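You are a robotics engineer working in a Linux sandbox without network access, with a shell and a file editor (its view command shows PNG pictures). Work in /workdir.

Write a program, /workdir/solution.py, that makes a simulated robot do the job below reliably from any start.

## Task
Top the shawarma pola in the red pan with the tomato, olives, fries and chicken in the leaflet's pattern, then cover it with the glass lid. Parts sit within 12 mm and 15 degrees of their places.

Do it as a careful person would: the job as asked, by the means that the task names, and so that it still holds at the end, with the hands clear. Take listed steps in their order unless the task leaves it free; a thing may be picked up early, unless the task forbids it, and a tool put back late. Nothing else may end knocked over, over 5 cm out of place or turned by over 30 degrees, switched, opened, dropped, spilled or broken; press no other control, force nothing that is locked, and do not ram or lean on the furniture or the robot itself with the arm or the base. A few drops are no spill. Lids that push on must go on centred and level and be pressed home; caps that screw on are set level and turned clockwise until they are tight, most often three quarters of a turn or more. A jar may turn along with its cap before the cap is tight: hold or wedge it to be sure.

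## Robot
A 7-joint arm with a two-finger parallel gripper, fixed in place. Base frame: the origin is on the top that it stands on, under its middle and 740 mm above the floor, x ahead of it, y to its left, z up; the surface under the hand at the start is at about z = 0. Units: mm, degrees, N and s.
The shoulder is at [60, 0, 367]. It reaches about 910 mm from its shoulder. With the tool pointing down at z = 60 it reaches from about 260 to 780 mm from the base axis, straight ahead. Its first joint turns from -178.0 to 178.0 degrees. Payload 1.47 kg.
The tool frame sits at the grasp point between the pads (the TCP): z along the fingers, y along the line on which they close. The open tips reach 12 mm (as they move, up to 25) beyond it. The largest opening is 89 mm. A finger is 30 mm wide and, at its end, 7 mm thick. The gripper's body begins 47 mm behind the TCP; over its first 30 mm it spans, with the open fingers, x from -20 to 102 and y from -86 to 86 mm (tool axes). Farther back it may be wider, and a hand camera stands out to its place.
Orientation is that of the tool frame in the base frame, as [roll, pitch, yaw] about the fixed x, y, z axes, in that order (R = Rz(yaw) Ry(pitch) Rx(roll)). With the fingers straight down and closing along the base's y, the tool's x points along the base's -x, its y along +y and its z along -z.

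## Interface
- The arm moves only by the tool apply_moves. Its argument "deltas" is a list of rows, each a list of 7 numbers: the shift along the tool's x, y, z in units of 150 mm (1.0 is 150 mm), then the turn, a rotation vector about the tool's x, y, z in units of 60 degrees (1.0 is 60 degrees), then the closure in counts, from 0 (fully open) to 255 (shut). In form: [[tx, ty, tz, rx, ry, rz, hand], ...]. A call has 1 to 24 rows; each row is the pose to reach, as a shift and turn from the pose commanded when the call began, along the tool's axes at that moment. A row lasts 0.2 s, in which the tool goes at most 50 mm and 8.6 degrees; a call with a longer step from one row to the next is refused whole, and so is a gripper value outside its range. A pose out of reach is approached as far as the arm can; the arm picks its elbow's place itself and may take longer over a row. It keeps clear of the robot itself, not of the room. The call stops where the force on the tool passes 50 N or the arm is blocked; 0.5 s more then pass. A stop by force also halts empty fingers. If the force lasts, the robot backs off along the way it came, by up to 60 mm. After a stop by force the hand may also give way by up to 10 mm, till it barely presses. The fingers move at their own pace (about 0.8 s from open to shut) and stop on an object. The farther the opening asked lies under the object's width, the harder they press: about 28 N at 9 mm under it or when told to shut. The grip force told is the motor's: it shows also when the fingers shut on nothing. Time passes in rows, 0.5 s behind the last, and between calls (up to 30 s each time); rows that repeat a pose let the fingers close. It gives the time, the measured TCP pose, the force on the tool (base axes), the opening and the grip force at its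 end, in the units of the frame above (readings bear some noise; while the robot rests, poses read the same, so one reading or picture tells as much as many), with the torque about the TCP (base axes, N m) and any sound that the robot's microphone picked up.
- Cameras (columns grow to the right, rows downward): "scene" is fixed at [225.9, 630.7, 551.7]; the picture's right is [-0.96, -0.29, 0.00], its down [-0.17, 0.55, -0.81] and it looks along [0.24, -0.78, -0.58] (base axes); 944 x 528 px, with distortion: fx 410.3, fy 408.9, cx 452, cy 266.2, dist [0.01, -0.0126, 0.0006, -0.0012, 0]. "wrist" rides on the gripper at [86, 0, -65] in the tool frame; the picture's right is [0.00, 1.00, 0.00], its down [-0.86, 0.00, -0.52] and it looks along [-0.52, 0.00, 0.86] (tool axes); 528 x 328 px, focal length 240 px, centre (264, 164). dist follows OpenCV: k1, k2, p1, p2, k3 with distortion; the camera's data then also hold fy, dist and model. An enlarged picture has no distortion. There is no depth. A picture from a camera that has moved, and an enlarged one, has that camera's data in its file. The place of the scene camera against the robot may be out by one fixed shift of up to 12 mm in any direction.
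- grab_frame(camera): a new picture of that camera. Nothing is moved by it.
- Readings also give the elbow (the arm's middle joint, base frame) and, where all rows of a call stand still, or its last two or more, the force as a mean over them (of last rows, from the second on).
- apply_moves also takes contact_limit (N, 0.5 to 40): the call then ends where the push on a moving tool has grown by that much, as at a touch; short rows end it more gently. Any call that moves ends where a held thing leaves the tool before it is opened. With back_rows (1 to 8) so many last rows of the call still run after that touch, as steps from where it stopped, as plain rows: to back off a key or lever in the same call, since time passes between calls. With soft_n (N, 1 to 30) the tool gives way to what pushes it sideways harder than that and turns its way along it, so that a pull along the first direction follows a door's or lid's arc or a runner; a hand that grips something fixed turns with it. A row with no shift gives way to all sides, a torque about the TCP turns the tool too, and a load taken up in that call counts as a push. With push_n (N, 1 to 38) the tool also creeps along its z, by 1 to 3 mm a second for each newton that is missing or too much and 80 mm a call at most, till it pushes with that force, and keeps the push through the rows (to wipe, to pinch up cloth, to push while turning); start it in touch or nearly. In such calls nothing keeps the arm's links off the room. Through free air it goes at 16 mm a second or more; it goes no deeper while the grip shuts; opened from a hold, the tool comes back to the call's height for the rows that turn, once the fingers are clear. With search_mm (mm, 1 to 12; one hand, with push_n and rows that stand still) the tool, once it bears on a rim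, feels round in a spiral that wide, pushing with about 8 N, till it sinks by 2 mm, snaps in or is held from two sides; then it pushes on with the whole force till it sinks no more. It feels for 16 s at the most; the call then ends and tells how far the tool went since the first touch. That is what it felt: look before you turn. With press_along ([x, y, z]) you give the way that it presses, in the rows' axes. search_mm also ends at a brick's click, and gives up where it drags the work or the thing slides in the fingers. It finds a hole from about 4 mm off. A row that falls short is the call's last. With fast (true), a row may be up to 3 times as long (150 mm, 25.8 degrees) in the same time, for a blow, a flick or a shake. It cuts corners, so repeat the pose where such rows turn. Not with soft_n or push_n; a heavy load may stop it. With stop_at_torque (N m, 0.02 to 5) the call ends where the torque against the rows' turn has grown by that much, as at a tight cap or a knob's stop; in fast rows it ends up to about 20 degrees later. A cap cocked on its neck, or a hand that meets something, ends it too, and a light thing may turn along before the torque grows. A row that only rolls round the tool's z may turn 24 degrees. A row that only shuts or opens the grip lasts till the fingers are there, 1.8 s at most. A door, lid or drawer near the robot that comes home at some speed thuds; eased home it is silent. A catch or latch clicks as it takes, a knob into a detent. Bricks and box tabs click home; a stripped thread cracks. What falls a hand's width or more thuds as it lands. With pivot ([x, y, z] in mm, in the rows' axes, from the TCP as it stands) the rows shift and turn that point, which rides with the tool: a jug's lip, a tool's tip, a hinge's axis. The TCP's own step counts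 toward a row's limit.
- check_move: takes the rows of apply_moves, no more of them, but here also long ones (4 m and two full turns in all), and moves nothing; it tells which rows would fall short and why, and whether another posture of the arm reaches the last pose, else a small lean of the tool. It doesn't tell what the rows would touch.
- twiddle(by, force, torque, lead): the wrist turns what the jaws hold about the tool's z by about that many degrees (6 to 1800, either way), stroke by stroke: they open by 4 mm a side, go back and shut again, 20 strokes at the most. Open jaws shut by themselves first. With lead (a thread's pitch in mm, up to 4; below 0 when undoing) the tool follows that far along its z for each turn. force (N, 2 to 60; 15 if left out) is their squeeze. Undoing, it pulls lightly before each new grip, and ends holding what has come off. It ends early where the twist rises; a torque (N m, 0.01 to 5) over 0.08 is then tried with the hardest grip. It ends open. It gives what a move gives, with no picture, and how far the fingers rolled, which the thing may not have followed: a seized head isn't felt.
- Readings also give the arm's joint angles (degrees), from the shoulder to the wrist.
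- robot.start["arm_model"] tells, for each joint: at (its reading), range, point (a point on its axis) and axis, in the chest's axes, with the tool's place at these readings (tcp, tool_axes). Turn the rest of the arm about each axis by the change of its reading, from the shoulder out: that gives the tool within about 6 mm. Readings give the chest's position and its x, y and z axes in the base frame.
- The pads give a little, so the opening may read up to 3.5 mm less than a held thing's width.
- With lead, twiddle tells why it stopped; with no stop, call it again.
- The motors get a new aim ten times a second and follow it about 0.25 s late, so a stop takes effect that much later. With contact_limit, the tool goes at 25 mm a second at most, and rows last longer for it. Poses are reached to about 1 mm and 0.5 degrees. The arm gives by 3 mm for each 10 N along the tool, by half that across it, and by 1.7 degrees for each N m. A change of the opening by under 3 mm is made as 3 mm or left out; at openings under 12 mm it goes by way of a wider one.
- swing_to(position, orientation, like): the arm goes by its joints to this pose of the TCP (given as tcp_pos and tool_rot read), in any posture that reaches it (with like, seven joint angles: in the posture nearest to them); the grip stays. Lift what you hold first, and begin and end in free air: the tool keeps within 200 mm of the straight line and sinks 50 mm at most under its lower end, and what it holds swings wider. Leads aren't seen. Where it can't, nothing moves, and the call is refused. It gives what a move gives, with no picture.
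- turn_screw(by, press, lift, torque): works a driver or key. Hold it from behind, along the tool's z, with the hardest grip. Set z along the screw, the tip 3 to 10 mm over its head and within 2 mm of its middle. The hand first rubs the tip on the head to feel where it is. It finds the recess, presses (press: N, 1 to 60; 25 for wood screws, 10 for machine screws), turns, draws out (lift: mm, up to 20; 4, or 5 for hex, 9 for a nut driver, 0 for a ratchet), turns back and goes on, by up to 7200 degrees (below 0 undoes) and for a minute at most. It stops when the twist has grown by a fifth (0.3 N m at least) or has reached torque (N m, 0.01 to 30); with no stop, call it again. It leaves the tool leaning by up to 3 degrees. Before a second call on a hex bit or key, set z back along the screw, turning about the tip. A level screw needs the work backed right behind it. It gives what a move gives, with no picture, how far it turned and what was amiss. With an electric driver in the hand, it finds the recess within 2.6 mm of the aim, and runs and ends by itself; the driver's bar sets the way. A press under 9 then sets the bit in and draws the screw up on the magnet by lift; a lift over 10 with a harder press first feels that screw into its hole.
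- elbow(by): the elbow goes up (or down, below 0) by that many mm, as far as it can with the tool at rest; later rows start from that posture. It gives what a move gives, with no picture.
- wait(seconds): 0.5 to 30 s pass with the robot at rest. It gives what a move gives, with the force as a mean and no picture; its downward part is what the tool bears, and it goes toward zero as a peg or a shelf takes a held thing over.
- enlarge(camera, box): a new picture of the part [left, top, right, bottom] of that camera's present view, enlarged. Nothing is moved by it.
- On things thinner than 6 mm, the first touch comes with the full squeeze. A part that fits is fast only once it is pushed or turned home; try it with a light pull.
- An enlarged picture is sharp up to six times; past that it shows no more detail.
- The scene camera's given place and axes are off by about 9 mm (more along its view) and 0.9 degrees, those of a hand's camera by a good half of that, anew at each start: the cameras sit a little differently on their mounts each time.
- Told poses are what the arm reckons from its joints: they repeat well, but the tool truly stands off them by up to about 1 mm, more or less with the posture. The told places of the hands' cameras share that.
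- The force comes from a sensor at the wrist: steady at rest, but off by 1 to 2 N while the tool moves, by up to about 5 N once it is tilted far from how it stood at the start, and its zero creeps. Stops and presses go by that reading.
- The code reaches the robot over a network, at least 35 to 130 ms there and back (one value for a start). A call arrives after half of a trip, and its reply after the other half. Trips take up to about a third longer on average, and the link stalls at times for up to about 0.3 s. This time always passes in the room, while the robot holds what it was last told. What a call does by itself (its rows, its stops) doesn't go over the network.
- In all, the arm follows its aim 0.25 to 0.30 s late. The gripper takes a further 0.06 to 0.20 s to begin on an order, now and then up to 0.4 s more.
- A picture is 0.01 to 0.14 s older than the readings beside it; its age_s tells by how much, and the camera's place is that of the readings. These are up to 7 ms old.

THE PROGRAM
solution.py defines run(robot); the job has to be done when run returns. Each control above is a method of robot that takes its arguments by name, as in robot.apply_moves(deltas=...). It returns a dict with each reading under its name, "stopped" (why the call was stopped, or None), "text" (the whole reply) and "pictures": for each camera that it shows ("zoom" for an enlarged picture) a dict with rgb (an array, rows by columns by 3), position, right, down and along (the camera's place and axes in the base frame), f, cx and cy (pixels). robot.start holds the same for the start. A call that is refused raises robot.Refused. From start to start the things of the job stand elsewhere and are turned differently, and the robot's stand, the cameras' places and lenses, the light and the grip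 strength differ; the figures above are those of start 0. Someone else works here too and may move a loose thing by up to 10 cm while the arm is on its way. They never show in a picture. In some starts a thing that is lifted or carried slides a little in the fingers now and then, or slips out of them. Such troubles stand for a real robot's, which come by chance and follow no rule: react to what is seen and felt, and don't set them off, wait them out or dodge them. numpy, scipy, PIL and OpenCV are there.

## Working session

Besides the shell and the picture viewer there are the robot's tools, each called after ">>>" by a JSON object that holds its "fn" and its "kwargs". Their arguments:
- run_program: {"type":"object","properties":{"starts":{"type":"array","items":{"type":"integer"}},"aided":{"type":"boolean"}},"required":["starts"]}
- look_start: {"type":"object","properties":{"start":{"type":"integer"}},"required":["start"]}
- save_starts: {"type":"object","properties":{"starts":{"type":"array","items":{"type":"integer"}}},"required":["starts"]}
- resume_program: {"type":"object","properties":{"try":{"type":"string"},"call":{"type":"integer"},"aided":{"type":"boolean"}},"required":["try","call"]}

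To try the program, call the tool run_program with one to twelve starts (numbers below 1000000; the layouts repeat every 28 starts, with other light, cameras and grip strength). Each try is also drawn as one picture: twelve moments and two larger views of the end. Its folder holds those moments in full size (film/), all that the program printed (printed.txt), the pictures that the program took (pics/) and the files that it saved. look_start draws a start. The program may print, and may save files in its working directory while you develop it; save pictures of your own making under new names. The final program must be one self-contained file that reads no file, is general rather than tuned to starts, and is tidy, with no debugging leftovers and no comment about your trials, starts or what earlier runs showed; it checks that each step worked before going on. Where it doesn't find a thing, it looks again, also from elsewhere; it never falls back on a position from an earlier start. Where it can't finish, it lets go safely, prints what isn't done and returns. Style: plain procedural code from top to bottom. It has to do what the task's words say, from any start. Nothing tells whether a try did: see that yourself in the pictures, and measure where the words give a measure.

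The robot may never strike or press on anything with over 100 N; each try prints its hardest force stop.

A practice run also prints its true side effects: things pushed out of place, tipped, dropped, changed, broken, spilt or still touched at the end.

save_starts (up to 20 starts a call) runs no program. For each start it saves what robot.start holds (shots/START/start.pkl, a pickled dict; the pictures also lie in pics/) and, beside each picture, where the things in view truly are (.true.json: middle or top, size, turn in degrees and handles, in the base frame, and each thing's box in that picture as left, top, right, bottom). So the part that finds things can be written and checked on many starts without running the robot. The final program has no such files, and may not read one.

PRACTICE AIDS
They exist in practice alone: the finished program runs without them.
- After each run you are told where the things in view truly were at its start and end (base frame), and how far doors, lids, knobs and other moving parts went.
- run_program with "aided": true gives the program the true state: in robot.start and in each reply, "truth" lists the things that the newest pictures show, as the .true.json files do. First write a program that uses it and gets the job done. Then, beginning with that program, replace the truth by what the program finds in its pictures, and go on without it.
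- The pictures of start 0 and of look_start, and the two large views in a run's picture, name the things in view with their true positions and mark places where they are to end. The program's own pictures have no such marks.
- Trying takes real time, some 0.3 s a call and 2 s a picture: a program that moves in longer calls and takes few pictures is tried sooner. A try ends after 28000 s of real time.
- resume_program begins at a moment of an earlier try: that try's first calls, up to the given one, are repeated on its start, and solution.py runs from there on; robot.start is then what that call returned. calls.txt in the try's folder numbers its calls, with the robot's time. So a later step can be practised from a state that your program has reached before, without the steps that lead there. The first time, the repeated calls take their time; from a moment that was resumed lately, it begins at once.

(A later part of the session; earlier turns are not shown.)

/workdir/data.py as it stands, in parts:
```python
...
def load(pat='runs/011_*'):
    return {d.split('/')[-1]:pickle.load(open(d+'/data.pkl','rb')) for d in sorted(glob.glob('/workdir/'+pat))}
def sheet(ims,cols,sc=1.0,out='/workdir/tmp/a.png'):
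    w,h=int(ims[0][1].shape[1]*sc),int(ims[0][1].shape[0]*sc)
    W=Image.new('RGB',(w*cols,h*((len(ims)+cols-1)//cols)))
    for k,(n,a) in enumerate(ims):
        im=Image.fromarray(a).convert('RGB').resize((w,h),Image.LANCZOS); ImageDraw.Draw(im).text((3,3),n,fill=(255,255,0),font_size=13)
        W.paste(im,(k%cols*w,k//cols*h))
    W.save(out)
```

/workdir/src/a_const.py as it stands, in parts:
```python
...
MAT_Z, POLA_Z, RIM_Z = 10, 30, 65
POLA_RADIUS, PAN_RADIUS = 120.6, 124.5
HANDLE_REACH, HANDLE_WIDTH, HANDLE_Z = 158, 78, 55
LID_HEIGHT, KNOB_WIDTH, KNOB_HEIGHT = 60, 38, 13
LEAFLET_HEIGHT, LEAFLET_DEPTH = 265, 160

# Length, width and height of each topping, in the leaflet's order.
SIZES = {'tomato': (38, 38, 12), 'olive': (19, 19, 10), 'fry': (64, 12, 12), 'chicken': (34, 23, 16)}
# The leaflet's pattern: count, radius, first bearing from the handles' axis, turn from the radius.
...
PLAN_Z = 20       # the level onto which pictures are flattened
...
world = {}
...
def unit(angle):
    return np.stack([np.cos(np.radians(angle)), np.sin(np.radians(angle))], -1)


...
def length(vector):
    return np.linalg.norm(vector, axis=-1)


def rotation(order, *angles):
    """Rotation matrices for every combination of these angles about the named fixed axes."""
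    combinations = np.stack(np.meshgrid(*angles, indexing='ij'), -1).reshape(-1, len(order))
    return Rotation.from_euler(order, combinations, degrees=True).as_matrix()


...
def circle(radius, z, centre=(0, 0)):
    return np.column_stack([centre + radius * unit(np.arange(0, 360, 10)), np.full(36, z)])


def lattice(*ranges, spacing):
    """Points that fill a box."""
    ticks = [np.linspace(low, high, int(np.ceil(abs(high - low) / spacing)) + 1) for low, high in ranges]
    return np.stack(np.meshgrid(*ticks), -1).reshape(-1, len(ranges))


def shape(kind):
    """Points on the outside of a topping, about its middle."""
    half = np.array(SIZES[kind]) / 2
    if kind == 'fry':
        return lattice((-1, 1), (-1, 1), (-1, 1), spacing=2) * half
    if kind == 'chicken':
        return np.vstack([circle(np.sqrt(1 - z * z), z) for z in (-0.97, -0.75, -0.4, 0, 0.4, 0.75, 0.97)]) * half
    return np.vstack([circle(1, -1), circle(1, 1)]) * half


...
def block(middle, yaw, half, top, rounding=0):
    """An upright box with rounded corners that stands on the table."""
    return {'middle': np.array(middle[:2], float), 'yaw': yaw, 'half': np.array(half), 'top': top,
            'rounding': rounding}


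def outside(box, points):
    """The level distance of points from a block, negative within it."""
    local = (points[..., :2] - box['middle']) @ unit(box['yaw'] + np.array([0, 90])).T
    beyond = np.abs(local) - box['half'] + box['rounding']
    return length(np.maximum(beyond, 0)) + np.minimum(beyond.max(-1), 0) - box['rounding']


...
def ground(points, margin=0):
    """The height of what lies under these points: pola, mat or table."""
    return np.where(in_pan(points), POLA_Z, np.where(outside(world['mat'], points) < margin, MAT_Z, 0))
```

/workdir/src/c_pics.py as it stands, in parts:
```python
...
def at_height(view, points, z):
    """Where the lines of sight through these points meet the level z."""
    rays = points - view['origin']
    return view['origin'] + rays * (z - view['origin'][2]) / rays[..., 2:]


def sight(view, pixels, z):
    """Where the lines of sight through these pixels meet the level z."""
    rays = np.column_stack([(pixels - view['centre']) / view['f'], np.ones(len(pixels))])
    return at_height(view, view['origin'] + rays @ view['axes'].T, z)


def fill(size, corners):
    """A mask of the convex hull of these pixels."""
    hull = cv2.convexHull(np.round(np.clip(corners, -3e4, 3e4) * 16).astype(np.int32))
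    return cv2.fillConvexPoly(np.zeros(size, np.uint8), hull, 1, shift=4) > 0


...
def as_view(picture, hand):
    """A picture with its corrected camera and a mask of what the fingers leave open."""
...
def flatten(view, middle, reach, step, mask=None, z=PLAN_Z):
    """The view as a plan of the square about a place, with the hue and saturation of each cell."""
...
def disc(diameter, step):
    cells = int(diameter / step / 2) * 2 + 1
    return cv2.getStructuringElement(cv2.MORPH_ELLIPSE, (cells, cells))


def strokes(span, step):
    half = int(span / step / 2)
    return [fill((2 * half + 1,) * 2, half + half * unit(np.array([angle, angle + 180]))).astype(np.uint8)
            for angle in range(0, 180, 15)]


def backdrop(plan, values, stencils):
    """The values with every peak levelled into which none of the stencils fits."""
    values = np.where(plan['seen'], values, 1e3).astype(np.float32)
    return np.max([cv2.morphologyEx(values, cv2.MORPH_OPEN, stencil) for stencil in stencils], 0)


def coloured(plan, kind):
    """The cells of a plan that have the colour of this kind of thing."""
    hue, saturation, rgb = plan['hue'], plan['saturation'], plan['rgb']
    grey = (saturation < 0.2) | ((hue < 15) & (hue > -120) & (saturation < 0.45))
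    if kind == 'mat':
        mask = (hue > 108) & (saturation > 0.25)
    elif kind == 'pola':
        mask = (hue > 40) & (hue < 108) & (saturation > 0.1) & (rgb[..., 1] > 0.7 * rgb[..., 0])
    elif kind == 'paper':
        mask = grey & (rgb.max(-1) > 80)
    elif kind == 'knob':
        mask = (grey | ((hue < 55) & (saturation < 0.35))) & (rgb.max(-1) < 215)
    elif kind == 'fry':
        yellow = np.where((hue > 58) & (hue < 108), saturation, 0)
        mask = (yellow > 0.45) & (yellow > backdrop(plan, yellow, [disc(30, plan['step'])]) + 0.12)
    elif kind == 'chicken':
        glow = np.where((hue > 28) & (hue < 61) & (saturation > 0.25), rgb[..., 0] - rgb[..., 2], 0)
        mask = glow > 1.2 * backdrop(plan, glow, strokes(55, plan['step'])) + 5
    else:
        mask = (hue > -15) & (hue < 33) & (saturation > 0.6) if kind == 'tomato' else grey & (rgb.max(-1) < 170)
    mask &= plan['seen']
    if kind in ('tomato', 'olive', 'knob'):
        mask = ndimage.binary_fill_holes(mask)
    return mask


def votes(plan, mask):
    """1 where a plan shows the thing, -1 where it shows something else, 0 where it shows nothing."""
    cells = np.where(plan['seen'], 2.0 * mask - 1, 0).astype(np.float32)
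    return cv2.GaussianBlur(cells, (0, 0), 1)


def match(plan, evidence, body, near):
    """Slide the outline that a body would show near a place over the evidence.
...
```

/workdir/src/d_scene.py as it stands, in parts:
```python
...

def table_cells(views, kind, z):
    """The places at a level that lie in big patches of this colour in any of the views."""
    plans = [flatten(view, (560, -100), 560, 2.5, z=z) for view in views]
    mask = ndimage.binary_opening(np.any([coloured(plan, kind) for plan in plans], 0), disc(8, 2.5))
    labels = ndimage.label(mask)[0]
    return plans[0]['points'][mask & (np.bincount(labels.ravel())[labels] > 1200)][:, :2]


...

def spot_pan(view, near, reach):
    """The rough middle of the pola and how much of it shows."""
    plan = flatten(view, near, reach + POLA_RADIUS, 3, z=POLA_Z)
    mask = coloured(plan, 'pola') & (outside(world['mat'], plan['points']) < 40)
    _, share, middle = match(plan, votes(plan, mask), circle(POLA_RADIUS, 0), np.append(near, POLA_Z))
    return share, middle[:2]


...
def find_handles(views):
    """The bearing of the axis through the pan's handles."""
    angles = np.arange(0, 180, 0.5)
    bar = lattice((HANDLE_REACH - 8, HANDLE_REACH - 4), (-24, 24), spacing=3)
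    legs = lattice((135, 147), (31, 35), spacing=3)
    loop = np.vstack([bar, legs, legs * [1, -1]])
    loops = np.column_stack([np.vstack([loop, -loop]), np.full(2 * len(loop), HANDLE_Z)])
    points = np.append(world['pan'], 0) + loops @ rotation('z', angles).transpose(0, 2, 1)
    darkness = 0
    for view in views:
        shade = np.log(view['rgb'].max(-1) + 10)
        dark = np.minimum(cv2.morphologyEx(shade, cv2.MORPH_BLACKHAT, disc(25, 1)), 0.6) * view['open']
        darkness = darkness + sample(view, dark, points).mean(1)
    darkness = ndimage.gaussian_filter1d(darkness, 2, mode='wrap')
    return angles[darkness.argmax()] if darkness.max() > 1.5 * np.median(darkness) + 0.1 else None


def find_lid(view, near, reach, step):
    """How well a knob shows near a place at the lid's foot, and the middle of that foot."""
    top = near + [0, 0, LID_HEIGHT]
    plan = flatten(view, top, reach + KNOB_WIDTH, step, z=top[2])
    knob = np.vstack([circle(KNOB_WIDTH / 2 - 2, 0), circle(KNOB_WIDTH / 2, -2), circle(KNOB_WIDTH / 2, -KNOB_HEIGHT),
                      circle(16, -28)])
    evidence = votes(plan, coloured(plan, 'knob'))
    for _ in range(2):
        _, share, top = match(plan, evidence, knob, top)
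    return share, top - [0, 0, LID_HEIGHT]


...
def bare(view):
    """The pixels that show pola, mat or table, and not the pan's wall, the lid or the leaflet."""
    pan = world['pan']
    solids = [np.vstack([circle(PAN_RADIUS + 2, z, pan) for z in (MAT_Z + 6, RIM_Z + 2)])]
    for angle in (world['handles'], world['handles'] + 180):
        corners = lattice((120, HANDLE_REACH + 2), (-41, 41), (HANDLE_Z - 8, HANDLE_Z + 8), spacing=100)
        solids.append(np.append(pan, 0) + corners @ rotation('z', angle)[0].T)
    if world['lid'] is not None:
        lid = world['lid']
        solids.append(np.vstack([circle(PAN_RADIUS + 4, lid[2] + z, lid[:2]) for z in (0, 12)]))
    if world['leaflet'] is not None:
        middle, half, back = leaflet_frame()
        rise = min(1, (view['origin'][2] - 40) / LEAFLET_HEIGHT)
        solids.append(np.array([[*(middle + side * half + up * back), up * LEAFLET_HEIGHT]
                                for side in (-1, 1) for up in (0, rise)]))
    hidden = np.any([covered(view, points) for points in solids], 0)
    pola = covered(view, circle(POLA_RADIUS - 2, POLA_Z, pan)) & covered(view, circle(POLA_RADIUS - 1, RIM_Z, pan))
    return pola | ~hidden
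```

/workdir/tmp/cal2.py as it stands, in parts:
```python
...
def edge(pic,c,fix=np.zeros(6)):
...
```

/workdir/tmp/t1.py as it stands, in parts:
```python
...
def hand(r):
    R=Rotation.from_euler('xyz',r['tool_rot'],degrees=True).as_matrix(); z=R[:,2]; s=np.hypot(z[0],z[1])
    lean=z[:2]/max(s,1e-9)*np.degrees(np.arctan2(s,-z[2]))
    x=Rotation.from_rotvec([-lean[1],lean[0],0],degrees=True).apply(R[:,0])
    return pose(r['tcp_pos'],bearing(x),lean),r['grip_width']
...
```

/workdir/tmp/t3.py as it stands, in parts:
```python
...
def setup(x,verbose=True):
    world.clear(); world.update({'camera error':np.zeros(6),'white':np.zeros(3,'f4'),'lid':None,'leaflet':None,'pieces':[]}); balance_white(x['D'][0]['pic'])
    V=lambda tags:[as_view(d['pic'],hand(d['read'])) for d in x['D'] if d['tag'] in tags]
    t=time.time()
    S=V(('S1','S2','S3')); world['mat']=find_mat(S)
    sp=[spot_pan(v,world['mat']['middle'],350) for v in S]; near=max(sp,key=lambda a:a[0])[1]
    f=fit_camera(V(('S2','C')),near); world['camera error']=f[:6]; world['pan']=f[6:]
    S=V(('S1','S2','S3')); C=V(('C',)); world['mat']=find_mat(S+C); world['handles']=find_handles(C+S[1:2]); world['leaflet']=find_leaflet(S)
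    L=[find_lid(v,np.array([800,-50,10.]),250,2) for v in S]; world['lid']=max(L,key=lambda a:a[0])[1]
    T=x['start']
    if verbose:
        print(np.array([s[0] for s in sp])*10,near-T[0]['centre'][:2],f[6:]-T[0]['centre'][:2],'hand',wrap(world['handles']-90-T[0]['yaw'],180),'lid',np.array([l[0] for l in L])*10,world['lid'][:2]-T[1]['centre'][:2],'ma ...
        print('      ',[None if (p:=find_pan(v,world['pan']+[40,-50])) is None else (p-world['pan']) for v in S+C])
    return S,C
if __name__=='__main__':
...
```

View /workdir/tmp/a.png

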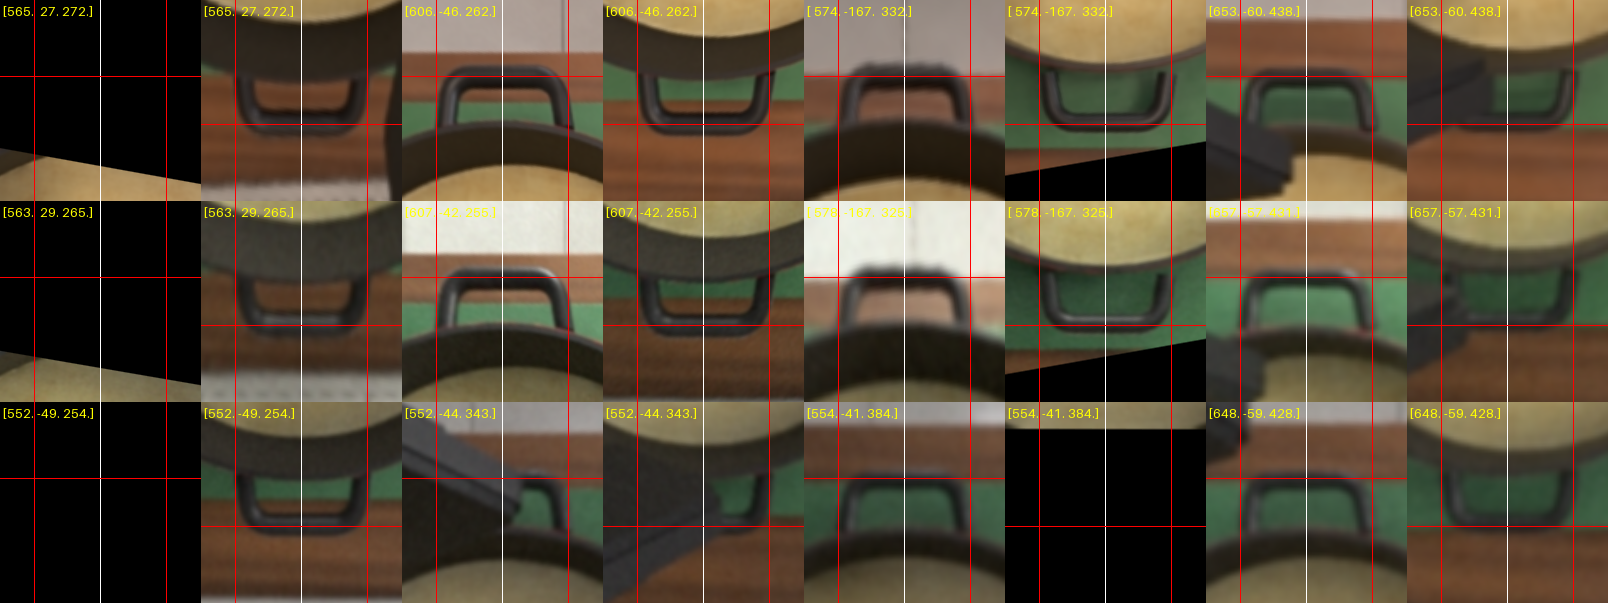

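```bash
cd /workdir && python3 - <<'EOF'
s=open('src/a_const.py').read()
s=s.replace("158, 78, 55","158, 72, 53")
open('src/a_const.py','w').write(s)
s=open('src/d_scene.py').read()
s=s.replace("""    bar = lattice((HANDLE_REACH - 8, HANDLE_REACH - 4), (-24, 24), spacing=3)
    legs = lattice((135, 147), (31, 35), spacing=3)
""","""    bar = lattice((HANDLE_REACH - 7, HANDLE_REACH - 3), (-20, 20), spacing=4)
    legs = lattice((133, 146), (27, 31), spacing=2)
""")
a=s.index("def table_cells"); b=s.index("def spot_pan")
s=s[:a]+'''def table_plan(views, kind, z):
    """The cells of the table at a level, and which of them have this colour in any of the views."""
    plans = [flatten(view, (560, -100), 560, 2.5, z=z) for view in views]
    return plans[0]['points'][..., :2], np.any([coloured(plan, kind) for plan in plans], 0)


def patch_areas(mask, step):
    """For each cell, the area of the patch that it belongs to."""
    labels = ndimage.label(mask)[0]
    return np.bincount(labels.ravel())[labels] * step ** 2 * mask


def find_mat(views):
    cells, green = table_plan(views, 'mat', MAT_Z)
    cells = cells[patch_areas(ndimage.binary_opening(green, disc(8, 2.5)), 2.5) > 8000]
    if not len(cells):
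        return None
    middle, size, yaw = cv2.minAreaRect(cells.astype(np.float32))
    return block(middle, yaw, np.array(size) / 2 + 1, MAT_Z)


def find_leaflet(views):
    """The two ends of the leaflet's lower edge; it stands behind the mat and faces it."""
    cells, paper = table_plan(views, 'paper', 0)
    paper &= (outside(world['mat'], cells) > 5) & (cells[..., 1] < world['mat']['middle'][1])
    areas = patch_areas(ndimage.binary_opening(ndimage.binary_fill_holes(paper), np.ones((9, 9))), 2.5)
    if areas.max() < 15000:
        return None
    cells = cells[areas == areas.max()]
    normals = unit(np.arange(50, 130, 0.5))
    fronts = [cells[cells @ normal > (cells @ normal).max() - 10] for normal in normals]
    best = np.argmax([len(front) for front in fronts])
    normal, along = normals[best], normals[best][::-1] * [1, -1]
    ends = fronts[best] @ along
    return np.outer([ends.min() - 2, ends.max() + 2], along) + normal * ((cells @ normal).max() + 2)


'''+s[b:]
s=s.replace("""    evidence = votes(plan, coloured(plan, 'knob'))
""","""    dark = ndimage.binary_opening(coloured(plan, 'knob'), disc(22, step))
    evidence = votes(plan, dark & (patch_areas(dark, step) < 3000))
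""")
open('src/d_scene.py','w').write(s)
EOF
cat > src/e_pieces.py <<'EOF'
# ---------------------------------------------------------------- finding the toppings

def body(piece):
    return piece['middle'] + shape(piece['kind']) @ piece['axes'].T


def resting(view, point, rise):
    """The place on a line of sight that is this high above the pola, the mat or the table."""
    for level in (POLA_Z, MAT_Z, 0):
        place = at_height(view, point, level + rise)
        if ground(place) >= level:
            break
    return place


def best_posture(kind, postures, sightings, near):
    """The piece whose outline best explains the evidence in one or two plans, resting or held up by an edge."""
    best = None
    for axes in postures:
        points = shape(kind) @ axes.T
        rise = points[:, 2].max()
        fits = [match(plan, evidence, points, near if len(sightings) > 1 else resting(plan['view'], near, rise))
                for plan, evidence in sightings]
        gathered = sum(fit[0] for fit in fits)
        if best is None or gathered > best[0]:
            best = gathered, axes, rise, fits
    gathered, axes, rise, fits = best
    views, spots = [plan['view'] for plan, _ in sightings], [fit[2] for fit in fits]
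    middle = resting(views[0], spots[0], rise)
    if len(views) > 1:
        levels = np.arange(rise - 1, rise + POLA_Z + 15, 0.25)[:, None]
        first, second = (at_height(view, spot, levels) for view, spot in zip(views, spots))
        middle = ((first + second) / 2)[length(first - second).argmin()]
    return {'kind': kind, 'middle': middle, 'axes': axes, 'votes': gathered, 'share': min(fit[1] for fit in fits)}


def lying(kind, step):
    """The ways in which a topping lies flat, this many degrees apart."""
    return rotation('z', np.arange(0, 180, step) if kind in ('fry', 'chicken') else [0])


def pieces_in(plan, kind):
    """The toppings of a kind that a plan shows."""
    step, found = plan['step'], []
    postures = lying(kind, 6 if kind == 'fry' else 15)
    if kind == 'olive':
        postures = np.vstack([postures, rotation('xz', [90], np.arange(0, 180, 30))])
    mask = ndimage.binary_opening(coloured(plan, kind), disc(5, step))
    labels, usual = ndimage.label(mask)[0], SIZES[kind][0] * SIZES[kind][1]
    for label, box in enumerate(ndimage.find_objects(labels), 1):
        patch = labels == label
        count = patch.sum() * step ** 2 / usual
        if not 0.25 < count < 5:
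            continue
        window = tuple(slice(max(span.start - int(25 / step), 0), span.stop + int(25 / step)) for span in box)
        part = {**plan, 'points': plan['points'][window]}
        evidence = votes(plan, patch)[window]
        for _ in range(int(count / 1.3) + 1):
            piece = best_posture(kind, postures, [(part, evidence)], plan['points'][patch].mean(0))
            if piece['share'] < 0.25:
                break
            found.append(piece)
            outline = (at_height(plan['view'], body(piece), PLAN_Z) - part['points'][0, 0])[:, :2] / step
            evidence[cv2.dilate(fill(evidence.shape, outline).astype(np.uint8), disc(6, step)) > 0] = -0.5
    return found


EOF
cat > tmp/t5.py <<'EOF'
from t3 import *
KN=dict(f='fry',c='chicken',o='olive')
tot={}
for n,x in load('runs/01[01]_*').items():
    print(n,end=' '); setup(x)
    T=[t for t in x['start'] if t['name'][0] in KN]
    for d in x['D']:
        if d['tag'].endswith('Z'): continue
        v=as_view(d['pic'],hand(d['read'])); t0=time.time()
        plan=flatten(v,v['origin'][:2]+v['axes'][:2,2]*100,330,1.25,bare(v)); F=[p for k in SIZES for p in pieces_in(plan,k)]
        tot.setdefault(n,[]).extend((d['tag'],p) for p in F)
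    cl=[]
    for tag,p in tot[n]:
        for c in cl:
            if c[0][1]['kind']==p['kind'] and length(c[0][1]['middle'][:2]-p['middle'][:2])<12: c.append((tag,p)); break
        else: cl.append([(tag,p)])
    out=[];err=[]
    for c in cl:
        k=c[0][1]['kind']; m=np.median([p['middle'] for _,p in c],0); t=[t for t in T if KN[t['name'][0]]==k and length(m[:2]-t['centre'][:2])<12]
        if t: err+=[length(p['middle'][:2]-t[0]['centre'][:2]) for _,p in c]; T.remove(t[0])
        else: out.append(f"{k[:3]}{m[:2].round().astype(int).tolist()}x{len(c)}/{max(p['share'] for _,p in c):.2f}"+(c[0][0] if len(c)<3 else ''))
    print('   err',np.percentile(err,[50,90,100]),'missed',[(t['name'],t['centre']) for t in T],' '.join(out))
EOF
cd tmp && time python3 t5.py | grep -v '^      '
```

```text
010_start2 [ 2.9 10.   0.5] [-9.  6.] [ 0.2 -1.3] hand 0.5 lid [0.  7.3 5.3] [-314.   87.] mat [553.8 -93.8] [172.2 432.2] 0.0 leaf [ 270. -325.  704. -321.] 434 0.8
   err [2.1 4.2 6.6] missed [] oli[494, -1]x1/0.57S1 oli[233, 0]x6/0.50 fry[224, -147]x4/0.82 chi[223, -43]x4/0.84 oli[608, -36]x2/0.61C tom[710, -114]x4/0.48 oli[895, -30]x2/0.58C oli[563, 21]x1/0.29C oli[534, 226]x1/0.32C oli[714, 241]x1/0.28C oli[650, -123]x1/0.69C oli[631, -91]x1/0.35C oli[280, 117]x1/0.78C oli[303, 115]x1/0.47C oli[681, 114]x1/0.41C oli[874, 299]x1/0.56S3 oli[817, 297]x1/0.52S3 oli[853, 308]x1/0.32S3 oli[884, -48]x2/0.77lid oli[907, -44]x1/0.78lid oli[893, -60]x1/0.62lid oli[1129, -33]x1/0.45lid oli[852, 70]x1/0.69lid oli[831, 60]x1/0.52lid oli[918, 65]x1/0.36lid oli[894, 71]x1/0.36lid oli[886, -77]x1/0.78tomato oli[876, 80]x1/0.73tomato oli[810, 126]x1/0.51tomato oli[842, 128]x1/0.76tomato oli[203, 49]x3/0.36 oli[47, 42]x1/0.76P2b oli[148, 147]x1/0.81P2b oli[203, 149]x1/0.79P2b oli[213, 171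]x1/0.67P2b oli[242, 178]x1/0.25P2b oli[55, -324]x1/0.57P3 oli[4, -345]x1/0.31P3
010_start20 [ 3.  10.   0.8] [-4.9 -4.1] [-1.2  0.3] hand 0.5 lid [0.  6.7 5.8] [-347. -151.] mat [551.2 -43.8] [172.2 432.2] 0.0 leaf [ 293. -250.  730. -250.] 436 0.8
   err [1.7 3.5 5.8] missed [] fry[222, -94]x4/0.79 chi[197, 10]x4/0.79 tom[692, 80]x5/0.46 oli[822, -105]x1/0.27C oli[795, -2]x2/0.42C oli[830, -34]x2/0.84C oli[232, 170]x1/0.79C chi[1000, -45]x2/0.50S3 oli[927, -20]x1/0.77lid oli[926, -42]x1/0.78lid oli[941, -33]x1/0.49lid chi[996, -79]x1/0.41lid oli[789, -28]x1/0.68tomato oli[792, -54]x1/0.58tomato oli[801, -80]x1/0.38tomato oli[882, 85]x1/0.68tomato oli[613, 168]x1/0.39tomato oli[267, 47]x3/0.36 oli[-31, -228]x1/0.31P2 oli[200, 188]x1/0.79P2b oli[223, -43]x1/0.26P3
010_start24 [ 2.9 10.   1.1] [-8.   3.1] [-0.6 -1. ] hand -0.5 lid [0. 7. 0.] [-310. -332.] mat [557.5 -45.6] [171.3 431. ] 0.4 leaf [ 372. -285.  802. -255.] 430 0.6
   err [ 1.9  4.5 15. ] missed [] oli[106, 8]x1/0.61S1 oli[100, -14]x1/0.61S1 oli[101, 31]x1/0.48S1 oli[94, -36]x1/0.38S1 oli[499, 55]x1/0.25S1 oli[223, 66]x4/0.40 fry[229, -98]x4/0.82 chi[203, 8]x4/0.87 tom[727, 87]x5/0.48 oli[668, -67]x1/0.27C oli[656, -1]x1/0.47C oli[667, -23]x1/0.45C oli[917, 9]x1/0.77lid oli[934, -9]x1/0.77lid oli[937, 10]x1/0.58lid oli[914, -10]x1/0.33lid oli[857, 106]x1/0.56tomato oli[893, 117]x1/0.73tomato oli[615, 169]x1/0.64tomato oli[178, 79]x2/0.33P1 fry[289, -236]x1/0.28P1 oli[207, 190]x1/0.79P2b oli[-3, -168]x1/0.25P4
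010_start6 [ 2.6 10.   0.6] [ 1.7 -0.9] [-0.6 -0.8] hand 0.5 lid [0.  6.4 4.3] [-328. -138.] mat [551.2 -45. ] [171.  432.2] 0.0 leaf [ 311. -279.  745. -283.] 434 0.6
   err [1.3 3.  9.7] missed [] fry[222, -96]x4/0.82 chi[198, 11]x4/0.85 oli[829, -47]x1/0.59S2 oli[814, -136]x1/0.50C oli[791, -115]x1/0.33C oli[777, -93]x1/0.26C tom[723, 138]x2/0.60C oli[811, -42]x2/0.84C oli[906, -39]x1/0.30C oli[229, 121]x4/0.38 oli[226, 167]x1/0.77C oli[269, 166]x3/0.54 oli[879, 172]x1/0.75C oli[918, -36]x1/0.77lid oli[894, -52]x2/0.78lid oli[896, -29]x1/0.57lid oli[914, -55]x1/0.54lid oli[854, -43]x1/0.55lid oli[1138, 113]x1/0.69lid oli[618, 170]x1/0.61tomato oli[220, 68]x3/0.42 oli[206, 184]x1/0.73P2b oli[238, 188]x1/0.28P2b oli[244, 168]x1/0.80P3 oli[1, -170]x1/0.35P4
011_start0 [4.8 8.9 2.3] [-2.1 -0.9] [-0.7  1.2] hand 0.0 lid [7.5 4.  4.7] [-315.  264.] mat [551.2 -43.8] [172.2 432.2] 0.0 leaf [ 400. -292.  829. -273.] 430 0.7
   err [1.6 3.3 5.9] missed [] oli[108, 6]x1/0.66S1 oli[102, -17]x1/0.66S1 oli[96, -39]x1/0.43S1 oli[202, 175]x1/0.43S1 oli[203, 201]x1/0.33S1 fry[223, -95]x7/0.78 tom[693, 82]x3/0.45 oli[867, -118]x2/0.78S2 oli[869, -103]x1/0.64S2 oli[846, 12]x1/0.67S2 oli[869, 9]x1/0.60S2 oli[878, -92]x1/0.59C oli[776, -10]x1/0.65C oli[756, -26]x2/0.51C oli[802, 4]x1/0.55C oli[832, 10]x1/0.42C oli[848, -126]x1/0.70S3 oli[844, -106]x1/0.41S3 oli[724, -100]x2/0.51S3 oli[742, -45]x1/0.52tomato oli[730, -70]x1/0.50tomato oli[171, 81]x2/0.29P1 oli[215, 116]x4/0.44 chi[212, 22]x3/0.82 oli[56, -267]x2/0.58P3 oli[6, -280]x1/0.26P3 oli[295, 165]x1/0.29P3 oli[9, -306]x1/0.65odd oli[93, 186]x1/0.45odd2 oli[140, 193]x1/0.78odd2 oli[177, 207]x1/0.29odd2 oli[410, -341]x1/0.29ch
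011_start13 [4.4 9.  2.6] [ 3.8 -1.2] [ 0.2 -0.1] hand 0.0 lid [6.1 0.  0. ] [-348. -271.] mat [558.6 -41.9] [171.6 432.4] -0.3 leaf [ 319. -316.  743. -245.] 430 0.6
   err [ 1.8  5.3 10.1] missed [] oli[107, 8]x1/0.76S1 oli[106, -17]x1/0.73S1 oli[97, -38]x1/0.54S1 fry[227, -91]x5/0.83 tom[699, 83]x2/0.47S2 oli[1088, 311]x1/0.37S3 oli[759, -4]x1/0.69tomato oli[761, 21]x1/0.58tomato oli[761, -29]x1/0.57tomato oli[769, -55]x1/0.41tomato oli[841, 107]x1/0.58tomato oli[223, 75]x4/0.46 oli[176, 87]x1/0.33P1 chi[204, 17]x4/0.83 oli[58, -266]x1/0.50P3 oli[240, 177]x1/0.81P3 oli[272, 164]x1/0.71P3 oli[111, 185]x1/0.62odd2
011_start18 [4.7 8.8 2.4] [1.6 1.6] [ 0.4 -0. ] hand -0.5 lid [6.5 0.  0. ] [-348.  153.] mat [552.5 -45. ] [171. 431.] 0.0 leaf [ 401. -249.  832. -257.] 432 0.7
   err [1.6 4.9 7.2] missed [] oli[109, 1]x1/0.62S1 oli[106, -23]x1/0.54S1 oli[392, 186]x1/0.26S1 oli[354, 245]x1/0.48S1 fry[224, -96]x5/0.79 tom[695, 80]x3/0.46 oli[822, -18]x1/0.77S2 oli[830, 80]x1/0.27S2 oli[402, 281]x1/0.81C oli[405, 249]x1/0.53C oli[428, 275]x1/0.45C oli[798, 203]x1/0.74C oli[773, 209]x1/0.54C oli[818, 209]x1/0.33C oli[902, 221]x1/0.37C oli[872, 215]x1/0.29C oli[217, 71]x6/0.55 oli[169, 83]x3/0.47 chi[214, 28]x5/0.84 oli[3, -229]x1/0.64odd oli[52, -214]x1/0.32odd oli[-3, -195]x1/0.58odd oli[127, 194]x1/0.78odd2 oli[408, -311]x1/0.46ch
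011_start19 [4.9 8.9 2.2] [-5.1 -0.9] [-0.5  0.1] hand 0.5 lid [7.6 0.  0. ] [-369. -292.] mat [550.  -43.8] [172.2 433.5] 0.0 leaf [ 412. -248.  844. -229.] 432 0.7
   err [2.1 4.1 8. ] missed [] oli[106, 11]x1/0.56S1 oli[106, -13]x1/0.57S1 oli[102, -36]x1/0.41S1 oli[270, 61]x5/0.46 fry[224, -96]x8/0.82 chi[198, 11]x4/0.82 tom[694, 79]x3/0.47 oli[840, -36]x1/0.46S2 oli[231, 160]x1/0.50C oli[779, -29]x1/0.71tomato oli[781, -2]x1/0.68tomato oli[783, -55]x1/0.58tomato oli[791, -80]x1/0.36tomato oli[14, -308]x1/0.37odd oli[37, 169]x1/0.75odd oli[87, 166]x1/0.59odd oli[167, 86]x3/0.45 oli[185, 186]x1/0.73odd2 oli[217, 189]x1/0.27odd2 oli[82, 76]x1/0.30odd oli[106, 169]x1/0.65odd oli[155, 166]x1/0.41odd oli[235, 185]x1/0.75odd2 oli[271, 189]x1/0.39odd2
011_start2 [4.5 8.7 1.5] [-2.9  8.7] [-0.  -0.3] hand 0.0 lid [0.  4.2 0. ] [-168.  -63.] mat [552.5 -93.8] [172.2 431. ] 0.0 leaf [ 268. -325.  702. -321.] 434 0.7
   err [2.1 3.6 5.9] missed [] oli[526, 7]x1/0.77S1 oli[503, 2]x1/0.71S1 oli[481, -9]x1/0.54S1 oli[232, 1]x6/0.51 fry[225, -147]x10/0.85 chi[224, -43]x6/0.84 oli[854, -161]x1/0.61S2 oli[830, -155]x1/0.42S2 oli[792, 44]x1/0.67S2 oli[830, 68]x1/0.63S2 oli[854, 74]x1/0.63S2 fry[316, -147]x1/0.36S2 oli[627, -13]x1/0.63C oli[651, -46]x1/0.43C oli[880, -43]x1/0.77S3 oli[901, -44]x1/0.79S3 oli[887, -60]x1/0.65S3 oli[203, 49]x3/0.35 oli[-29, 296]x1/0.74P3 oli[-35, 329]x1/0.26P3 oli[51, -325]x1/0.32odd oli[42, -98]x1/0.55odd oli[161, 131]x1/0.54odd2 oli[250, 132]x1/0.67odd2 oli[286, 135]x1/0.33odd2
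011_start21 [4.4 8.9 2.3] [-0.7 -4.1] [-0.4 -0.1] hand -0.5 lid [7.5 4.6 5.6] [-381.  173.] mat [552.  -54.3] [171.8 433.8] -1.3 leaf [ 331. -272.  765. -276.] 434 0.7
   err [1.9 4.9 9.8] missed [] oli[109, -7]x1/0.66S1 oli[105, -30]x1/0.54S1 fry[225, -97]x6/0.83 tom[724, 97]x3/0.54 oli[830, -107]x1/0.47C oli[808, -81]x2/0.45C oli[630, 26]x1/0.59C oli[611, 42]x1/0.53C oli[664, 172]x1/0.45C oli[790, -4]x1/0.61tomato oli[790, -29]x1/0.63tomato oli[796, -55]x1/0.46tomato oli[176, 82]x3/0.38 chi[202, 11]x4/0.86 oli[51, -270]x1/0.55P3 oli[222, 67]x4/0.37 oli[4, -232]x1/0.58odd oli[51, -214]x1/0.37odd oli[-3, -195]x1/0.52odd oli[87, 62]x1/0.80odd oli[72, 81]x1/0.54odd oli[215, 182]x1/0.73odd2 oli[249, 187]x1/0.34odd2 oli[138, 166]x1/0.30ch
011_start23 [5.  8.9 2.1] [-1.6 -4.4] [0.1 0.9] hand 0.0 lid [7.  3.3 6.4] [-317.  223.] mat [552.5 -43.8] [172.2 431. ] 0.0 leaf [ 376. -277.  807. -281.] 432 0.7
   err [ 2.1  5.1 10.2] missed [] oli[109, 1]x1/0.66S1 oli[107, -23]x1/0.60S1 oli[100, -44]x1/0.29S1 fry[224, -95]x5/0.84 tom[748, 101]x3/0.51 oli[864, -68]x2/0.78S2 oli[867, -51]x1/0.60S2 oli[883, -39]x1/0.79C oli[889, -58]x1/0.38C oli[907, 207]x1/0.45C oli[845, -77]x2/0.80S3 oli[858, -84]x1/0.37S3 oli[228, 61]x3/0.43 chi[200, 12]x3/0.86 oli[57, -267]x2/0.52P3 oli[15, -306]x1/0.41odd oli[-7, -223]x1/0.56odd oli[75, 76]x1/0.67ch oli[96, 49]x1/0.46ch oli[172, 78]x1/0.28ch oli[386, -374]x1/0.75ch oli[389, -345]x1/0.25ch
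011_start27 [4.9 8.8 2.1] [-6.6 -5.6] [-2.2  0.6] hand 0.0 lid [6.6 0.  4.9] [-340.  233.] mat [548.8 -43.8] [172.2 432.2] 0.0 leaf [ 386. -240.  815. -247.] 429 0.9
   err [2.2 4.  8.5] missed [] oli[105, 0]x1/0.57S1 oli[102, -24]x1/0.50S1 oli[475, 43]x1/0.35S1 oli[496, 56]x1/0.37S1 oli[261, 105]x5/0.45 fry[222, -96]x7/0.84 tom[753, 123]x4/0.58 oli[871, -69]x2/0.59S2 oli[815, -65]x1/0.79S2 oli[795, -95]x1/0.82C oli[871, -86]x1/0.76S3 oli[890, -74]x1/0.73S3 oli[885, -93]x1/0.32S3 oli[839, -58]x1/0.67S3 oli[768, -6]x1/0.54tomato oli[755, -29]x1/0.53tomato oli[749, -55]x1/0.54tomato oli[748, -82]x1/0.53tomato oli[218, 103]x4/0.45 chi[196, 12]x4/0.85 oli[49, -271]x2/0.61P3 oli[261, 169]x1/0.78P3 oli[287, 165]x1/0.39P3 oli[-5, -230]x1/0.47odd oli[48, -213]x1/0.33odd oli[-10, -194]x1/0.39odd oli[201, 185]x1/0.61odd2 oli[234, 189]x1/0.26odd2 oli[396, -351]x1/0.81ch oli[395, -308]x1/0.53ch oli[44, -231]x1/0.38ch
011_start4 [4.4 9.  2.6] [6.7 2.4] [-0.7 -0.1] hand 0.0 lid [0. 0. 0.] [-352.  -57.] mat [548.8 -45. ] [171.  432.2] 0.0 leaf [ 339. -294.  774. -256.] 436 0.7
   err [2.8 4.8 9.3] missed [] oli[103, 14]x1/0.54S1 oli[102, -11]x1/0.55S1 oli[94, -32]x1/0.37S1 fry[224, -96]x7/0.83 chi[222, 2]x4/0.79 tom[742, 104]x2/0.48S2 oli[841, -78]x1/0.50S2 oli[781, -77]x1/0.64tomato oli[782, -104]x1/0.60tomato oli[786, -49]x1/0.57tomato oli[222, 69]x3/0.31 oli[101, 168]x1/0.43P1 oli[51, -271]x1/0.44P3 oli[4, -284]x1/0.26P3 oli[50, -224]x1/0.49P3 oli[6, -255]x1/0.31P3 oli[304, -547]x1/0.63odd oli[10, -305]x1/0.61odd oli[38, -264]x1/0.45odd oli[209, 113]x1/0.38odd2 oli[238, 186]x1/0.69odd2 oli[274, 189]x1/0.46odd2
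011_start9 [4.1 9.  2.4] [ 6.2 -3.6] [-1.2 -0.1] hand 0.0 lid [0. 0. 0.] [-348.  131.] mat [550. -45.] [171.  433.5] 0.0 leaf [ 285. -337.  707. -236.] 433 0.8
   err [1.8 4.3 6.3] missed [] oli[518, 60]x1/0.55S1 fry[223, -96]x8/0.85 chi[215, 0]x5/0.84 tom[715, 112]x2/0.54S2 oli[786, -76]x1/0.67tomato oli[788, -103]x1/0.60tomato oli[788, -48]x1/0.56tomato oli[214, 55]x2/0.34P1 oli[223, 90]x4/0.39 oli[58, -268]x1/0.58P3 oli[-109, -227]x1/0.36odd oli[6, -218]x1/0.49odd oli[82, -60]x1/0.82odd oli[55, -84]x1/0.43odd oli[76, 74]x1/0.36odd
real	1m28.285s
user	1m20.681s
sys	0m1.916s
```

```bash
cd /workdir/tmp && cat > t6.py <<'EOF'
from t3 import *
X=load('runs/011_*'); ims=[]
def both(n,p,k):
    a=p['rgb'].astype(np.uint8); m=coloured(p,k); b=a.copy(); b[m&~ndimage.binary_erosion(m)]=(255,255,0); b[~p['seen']]//=3; ims.append((n,cv2.resize(b[::-1],(200,200))))
for n,x in X.items():
    S,C=setup(x,False); c=np.array(x['start'][1]['centre']); both(n[9:],flatten(S[2],c,50,.5,z=70),'knob')
for n,x in X.items():
    setup(x,False); last=None
    for d in x['D']:
        if d['tag'] not in('tomatoZ','oddZ','odd2Z'): continue
        v=as_view(d['pic'],hand(d['read'])); c=sight(v,np.array([[264,164.]]),12)[0]
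        k='tomato' if d['tag'][0]=='t' else 'olive'
        if k=='olive' and not any(t['name'][0]=='o' and length(c[:2]-t['centre'][:2])<20 for t in x['start']): continue
        both(n[9:]+d['tag'],flatten(v,sight(v,np.array([[264,164.]]),20)[0],30,.3),k)
sheet(ims,8,1)
EOF
python3 t6.py
```

```text
(no output)
```

View /workdir/tmp/a.png

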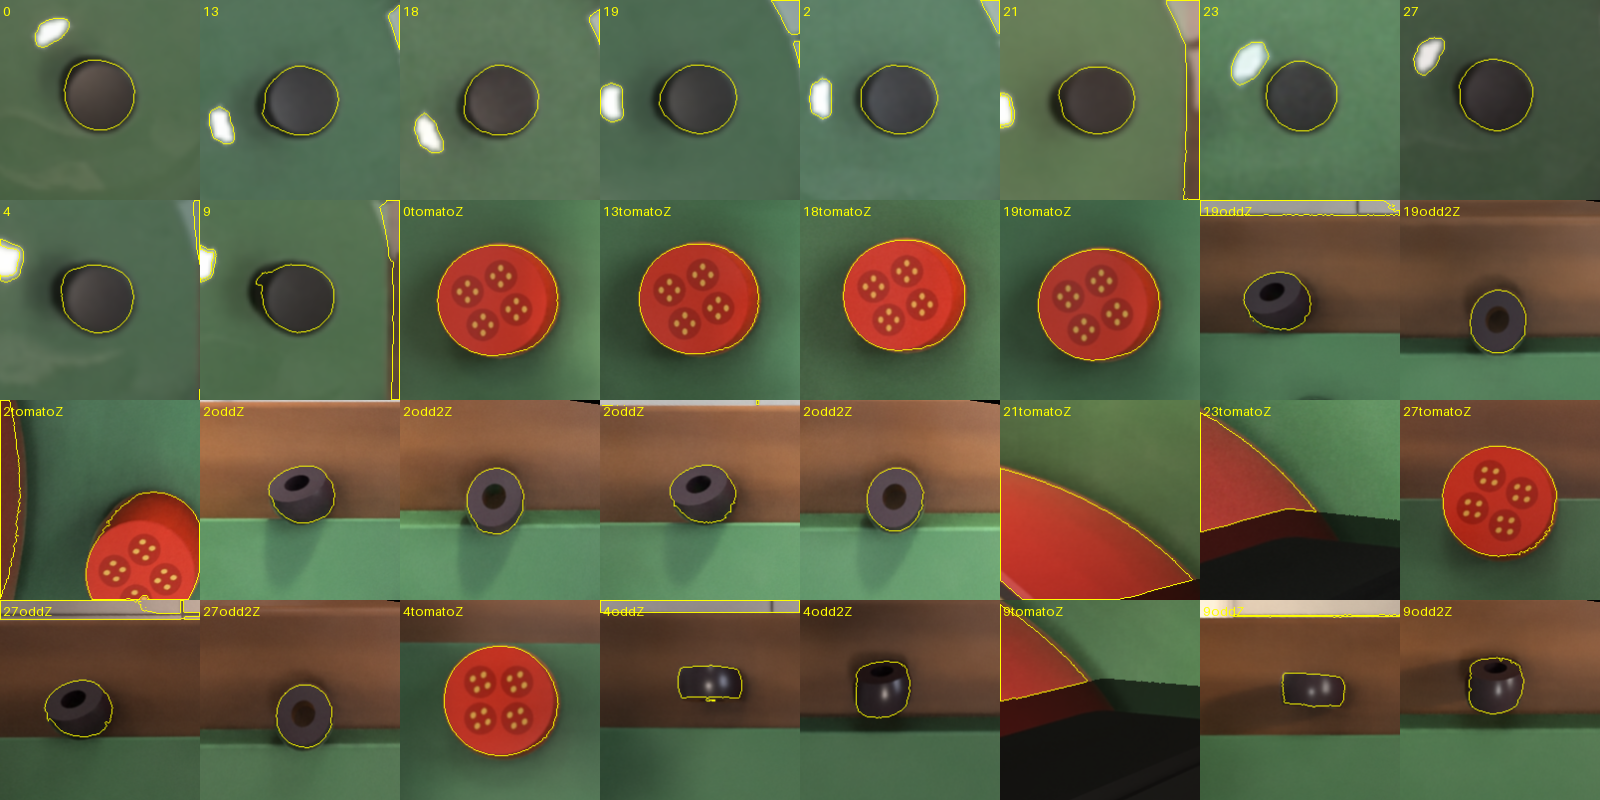

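```bash
cd /workdir && python3 - <<'EOF'
s=open('src/a_const.py').read()
s=s.replace("(38, 38, 12)","(34, 34, 10)")
s=s.replace("""    return np.vstack([circle(1, -1), circle(1, 1)]) * half
""","""    waist = 0.87 if kind == 'olive' else 0.97
    return np.vstack([circle(waist, -1), circle(1, -0.3), circle(1, 0.3), circle(waist, 1)]) * half
""")
open('src/a_const.py','w').write(s)
s=open('src/c_pics.py').read()
a=s.index("def coloured"); b=s.index("def votes")
s=s[:a]+'''def patch_areas(mask, step):
    """For each cell, the area of the patch that it belongs to."""
    labels = ndimage.label(mask)[0]
    return np.bincount(labels.ravel())[labels] * step ** 2 * mask


def coloured(plan, kind):
    """The cells of a plan that have the colour of this kind of thing."""
    hue, saturation, rgb, step = plan['hue'], plan['saturation'], plan['rgb'], plan['step']
    light = rgb.max(-1)
    grey = (saturation < 0.22) | ((hue < 15) & (hue > -120) & (saturation < 0.45))
    if kind == 'mat':
        mask = (hue > 108) & (saturation > 0.25)
    elif kind == 'pola':
        mask = (hue > 40) & (hue < 108) & (saturation > 0.1) & (rgb[..., 1] > 0.7 * rgb[..., 0])
    elif kind == 'paper':
        mask = grey & (light > 80)
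    elif kind == 'knob':
        mask = (grey | ((hue < 55) & (saturation < 0.35))) & (light < 215)
    elif kind == 'tomato':
        mask = (hue > -15) & (hue < 33) & (saturation > 0.6)
    elif kind == 'olive':
        dark = -np.log(light + 4)
        mask = grey & (dark > backdrop(plan, np.where(grey, dark, -9), strokes(50, step)) + 0.4) & (light < 150)
    elif kind == 'fry':
        yellow = np.where((hue > 58) & (hue < 108), saturation, 0)
        mask = (yellow > 0.45) & (yellow > backdrop(plan, yellow, [disc(30, step)]) + 0.12)
    else:
        glow = np.where((hue > 28) & (hue < 61) & (saturation > 0.25), rgb[..., 0] - rgb[..., 2], 0)
        mask = glow > 1.2 * backdrop(plan, glow, strokes(55, step)) + 5
    return (mask | (patch_areas(~mask, step) < 100)) & plan['seen']


'''+s[b:]
open('src/c_pics.py','w').write(s)
s=open('src/d_scene.py').read()
a=s.index("def patch_areas"); b=s.index("def find_mat")
s=s[:a]+s[b:]
s=s.replace("""    dark = ndimage.binary_opening(coloured(plan, 'knob'), disc(22, step))
    evidence = votes(plan, dark & (patch_areas(dark, step) < 3000))
""","""    dark = coloured(plan, 'knob')
    wide = ndimage.binary_opening(dark | ~plan['seen'], disc(24, step), border_value=1)
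    evidence = votes(plan, dark & wide & (patch_areas(wide, step) < 3000))
""")
s=s.replace("""    if world['lid'] is not None:
""","""    solids.append(lattice((0, STAND_FRONT), (-STAND_SIDE, STAND_SIDE), (0, STAND_Z), spacing=400))
    if world['lid'] is not None:
""")
s=s.replace("circle(PAN_RADIUS + 4, lid[2] + z, lid[:2]) for z in (0, 12)]","circle(PAN_RADIUS + 4, lid[2] + z, lid[:2]) for z in (0, 14)]")
open('src/d_scene.py','w').write(s)
s=open('src/a_const.py').read()
s=s.replace("LEAFLET_HEIGHT, LEAFLET_DEPTH = 265, 160\n","LEAFLET_HEIGHT, LEAFLET_DEPTH = 265, 160\nSTAND_FRONT, STAND_SIDE, STAND_Z = 135, 140, 105\n")
open('src/a_const.py','w').write(s)
s=open('tmp/t3.py').read()
a=s.index("        print(np.array([s[0]"); b=s.index("    return S,C")
s=s[:a]+"        print('lid',np.array([l[0] for l in L])*10,world['lid'][:2]-T[1]['centre'][:2],end='')\n"+s[b:]
open('tmp/t3.py','w').write(s)
s=open('tmp/t5.py').read()
s=s.replace("        else: out.append(","        elif not(len(c)>2 and m[0]<275 and 0<m[1]+150<280 or k=='tomato' and len(c)>1): out.append(")
s=s.replace("for p in pieces_in(plan,k)]","for p in pieces_in(plan,k) if p['middle'][0]>110]")
open('tmp/t5.py','w').write(s)
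EOF
cd tmp && time python3 t5.py; python3 - <<'EOF'
from t3 import *
X=load('runs/011_*')
for n in ('011_start0','011_start13','011_start2','011_start4'):
    x=X[n]; setup(x,False); d=[d for d in x['D'] if d['tag']=='tomatoZ'][0]; v=as_view(d['pic'],hand(d['read'])); c=sight(v,np.array([[264,164.]]),20)[0]
    p=flatten(v,c,60,.3); e=votes(p,coloured(p,'tomato')&(length(p['points'][...,:2]-world['pan'])>135)); o=[]
    for D in (33,34,35):
        for h in (8,10,12,14):
            SIZES['tomato']=(D,D,h); o.append(round(best_posture('tomato',lying('tomato',1),[(p,e)],c)['votes']))
    print(n,o)
EOF
```

```text
010_start2 lid [0.  0.  5.7] [2. 1.]   err [ 2.   3.7 10.9] missed [] oli[215, 146]x1/0.66P2b oli[199, 167]x1/0.58P2b oli[243, 179]x1/0.28P2b
010_start20 lid [0.  0.  3.8] [1. 1.]   err [1.6 3.6 4.7] missed [] oli[202, 188]x1/0.79P2b oli[232, 196]x1/0.29P2b oli[223, -43]x1/0.39P3
010_start24 lid [0.  0.  3.9] [2. 0.]   err [ 1.6  3.8 15. ] missed [] oli[173, 76]x1/0.28S1 fry[289, -236]x1/0.28P1 oli[207, 190]x1/0.79P2b oli[239, 191]x1/0.26P2b
010_start6 lid [0.  0.  5.6] [2. 0.]   err [1.4 2.7 7.3] missed [] oli[207, 185]x1/0.76P2b oli[238, 191]x1/0.31P2b
011_start0 lid [0.  3.2 4.8] [1. 2.]   err [1.5 3.  5.4] missed [] oli[218, 109]x1/0.39P3 oli[148, 190]x1/0.77odd2 oli[138, 201]x1/0.39odd2 oli[177, 207]x1/0.35odd2
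011_start13 lid [0.  6.2 5.4] [-160. -239.]   err [ 1.8  4.5 10.1] missed [] oli[897, 9]x3/0.77 oli[885, -7]x1/0.76S3 oli[902, -14]x1/0.44S3 oli[111, 184]x1/0.69odd2
011_start18 lid [0.  0.  5.8] [2. 1.]   err [1.5 4.  5.5] missed [] oli[127, 200]x1/0.77odd2
011_start19 lid [0.  0.  4.9] [1. 0.]   err [ 2.4  5.3 14.6] missed [] oli[184, 187]x1/0.76odd2 oli[215, 188]x1/0.33odd2 oli[387, 137]x1/0.61odd2 oli[237, 187]x1/0.79odd2 oli[269, 193]x1/0.45odd2
011_start2 lid [0.  0.  5.8] [2. 1.]   err [2.1 3.8 8.4] missed [] fry[316, -147]x1/0.36S2 oli[197, 50]x2/0.50P1 oli[193, 135]x1/0.28odd2 oli[250, 132]x1/0.72odd2 oli[284, 135]x1/0.39odd2
011_start21 lid [0.  7.1 4.9] [-247. -247.]   err [1.8 4.4 9.8] missed [] oli[855, 65]x1/0.28S2 oli[920, -12]x1/0.75S3 oli[943, -18]x1/0.77S3 oli[926, -29]x1/0.58S3 oli[170, 79]x1/0.30odd oli[215, 182]x1/0.76odd2 oli[249, 187]x1/0.40odd2
011_start23 lid [0.  0.  6.5] [81. 37.]   err [2.  3.6 7.7] missed [] 
011_start27 lid [0.  5.8 5.5] [ -90. -165.]   err [2.1 3.9 8.5] missed [] oli[869, -77]x1/0.76S3 oli[889, -88]x1/0.77S3 oli[887, -69]x1/0.63S3 oli[871, -94]x1/0.43S3 oli[202, 185]x1/0.65odd2 oli[234, 189]x1/0.31odd2
011_start4 lid [0.  0.  4.5] [ 2. -1.]   err [2.6 5.1 9.5] missed [] oli[273, 190]x1/0.51odd2 oli[224, 188]x1/0.35odd2
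011_start9 lid [0.  5.  3.8] [-220. -155.]   err [1.8 3.8 6. ] missed [] oli[938, -80]x1/0.77S3 oli[915, -77]x1/0.76S3 oli[926, -96]x1/0.63S3 oli[998, -31]x1/0.54S3 oli[210, 55]x2/0.42P1
011_start0 [927, 984, 1004, 990, 998, 1016, 997, 964, 1018, 991, 954, 910]
011_start13 [917, 971, 1003, 1000, 989, 1016, 1003, 972, 1014, 995, 961, 921]
011_start2 [1041, 1136, 1150, 1089, 1101, 1156, 1109, 1035, 1129, 1125, 1050, 974]
011_start4 [897, 928, 939, 936, 943, 944, 927, 903, 930, 908, 882, 853]
real	1m35.301s
user	1m29.208s
sys	0m1.534s
```

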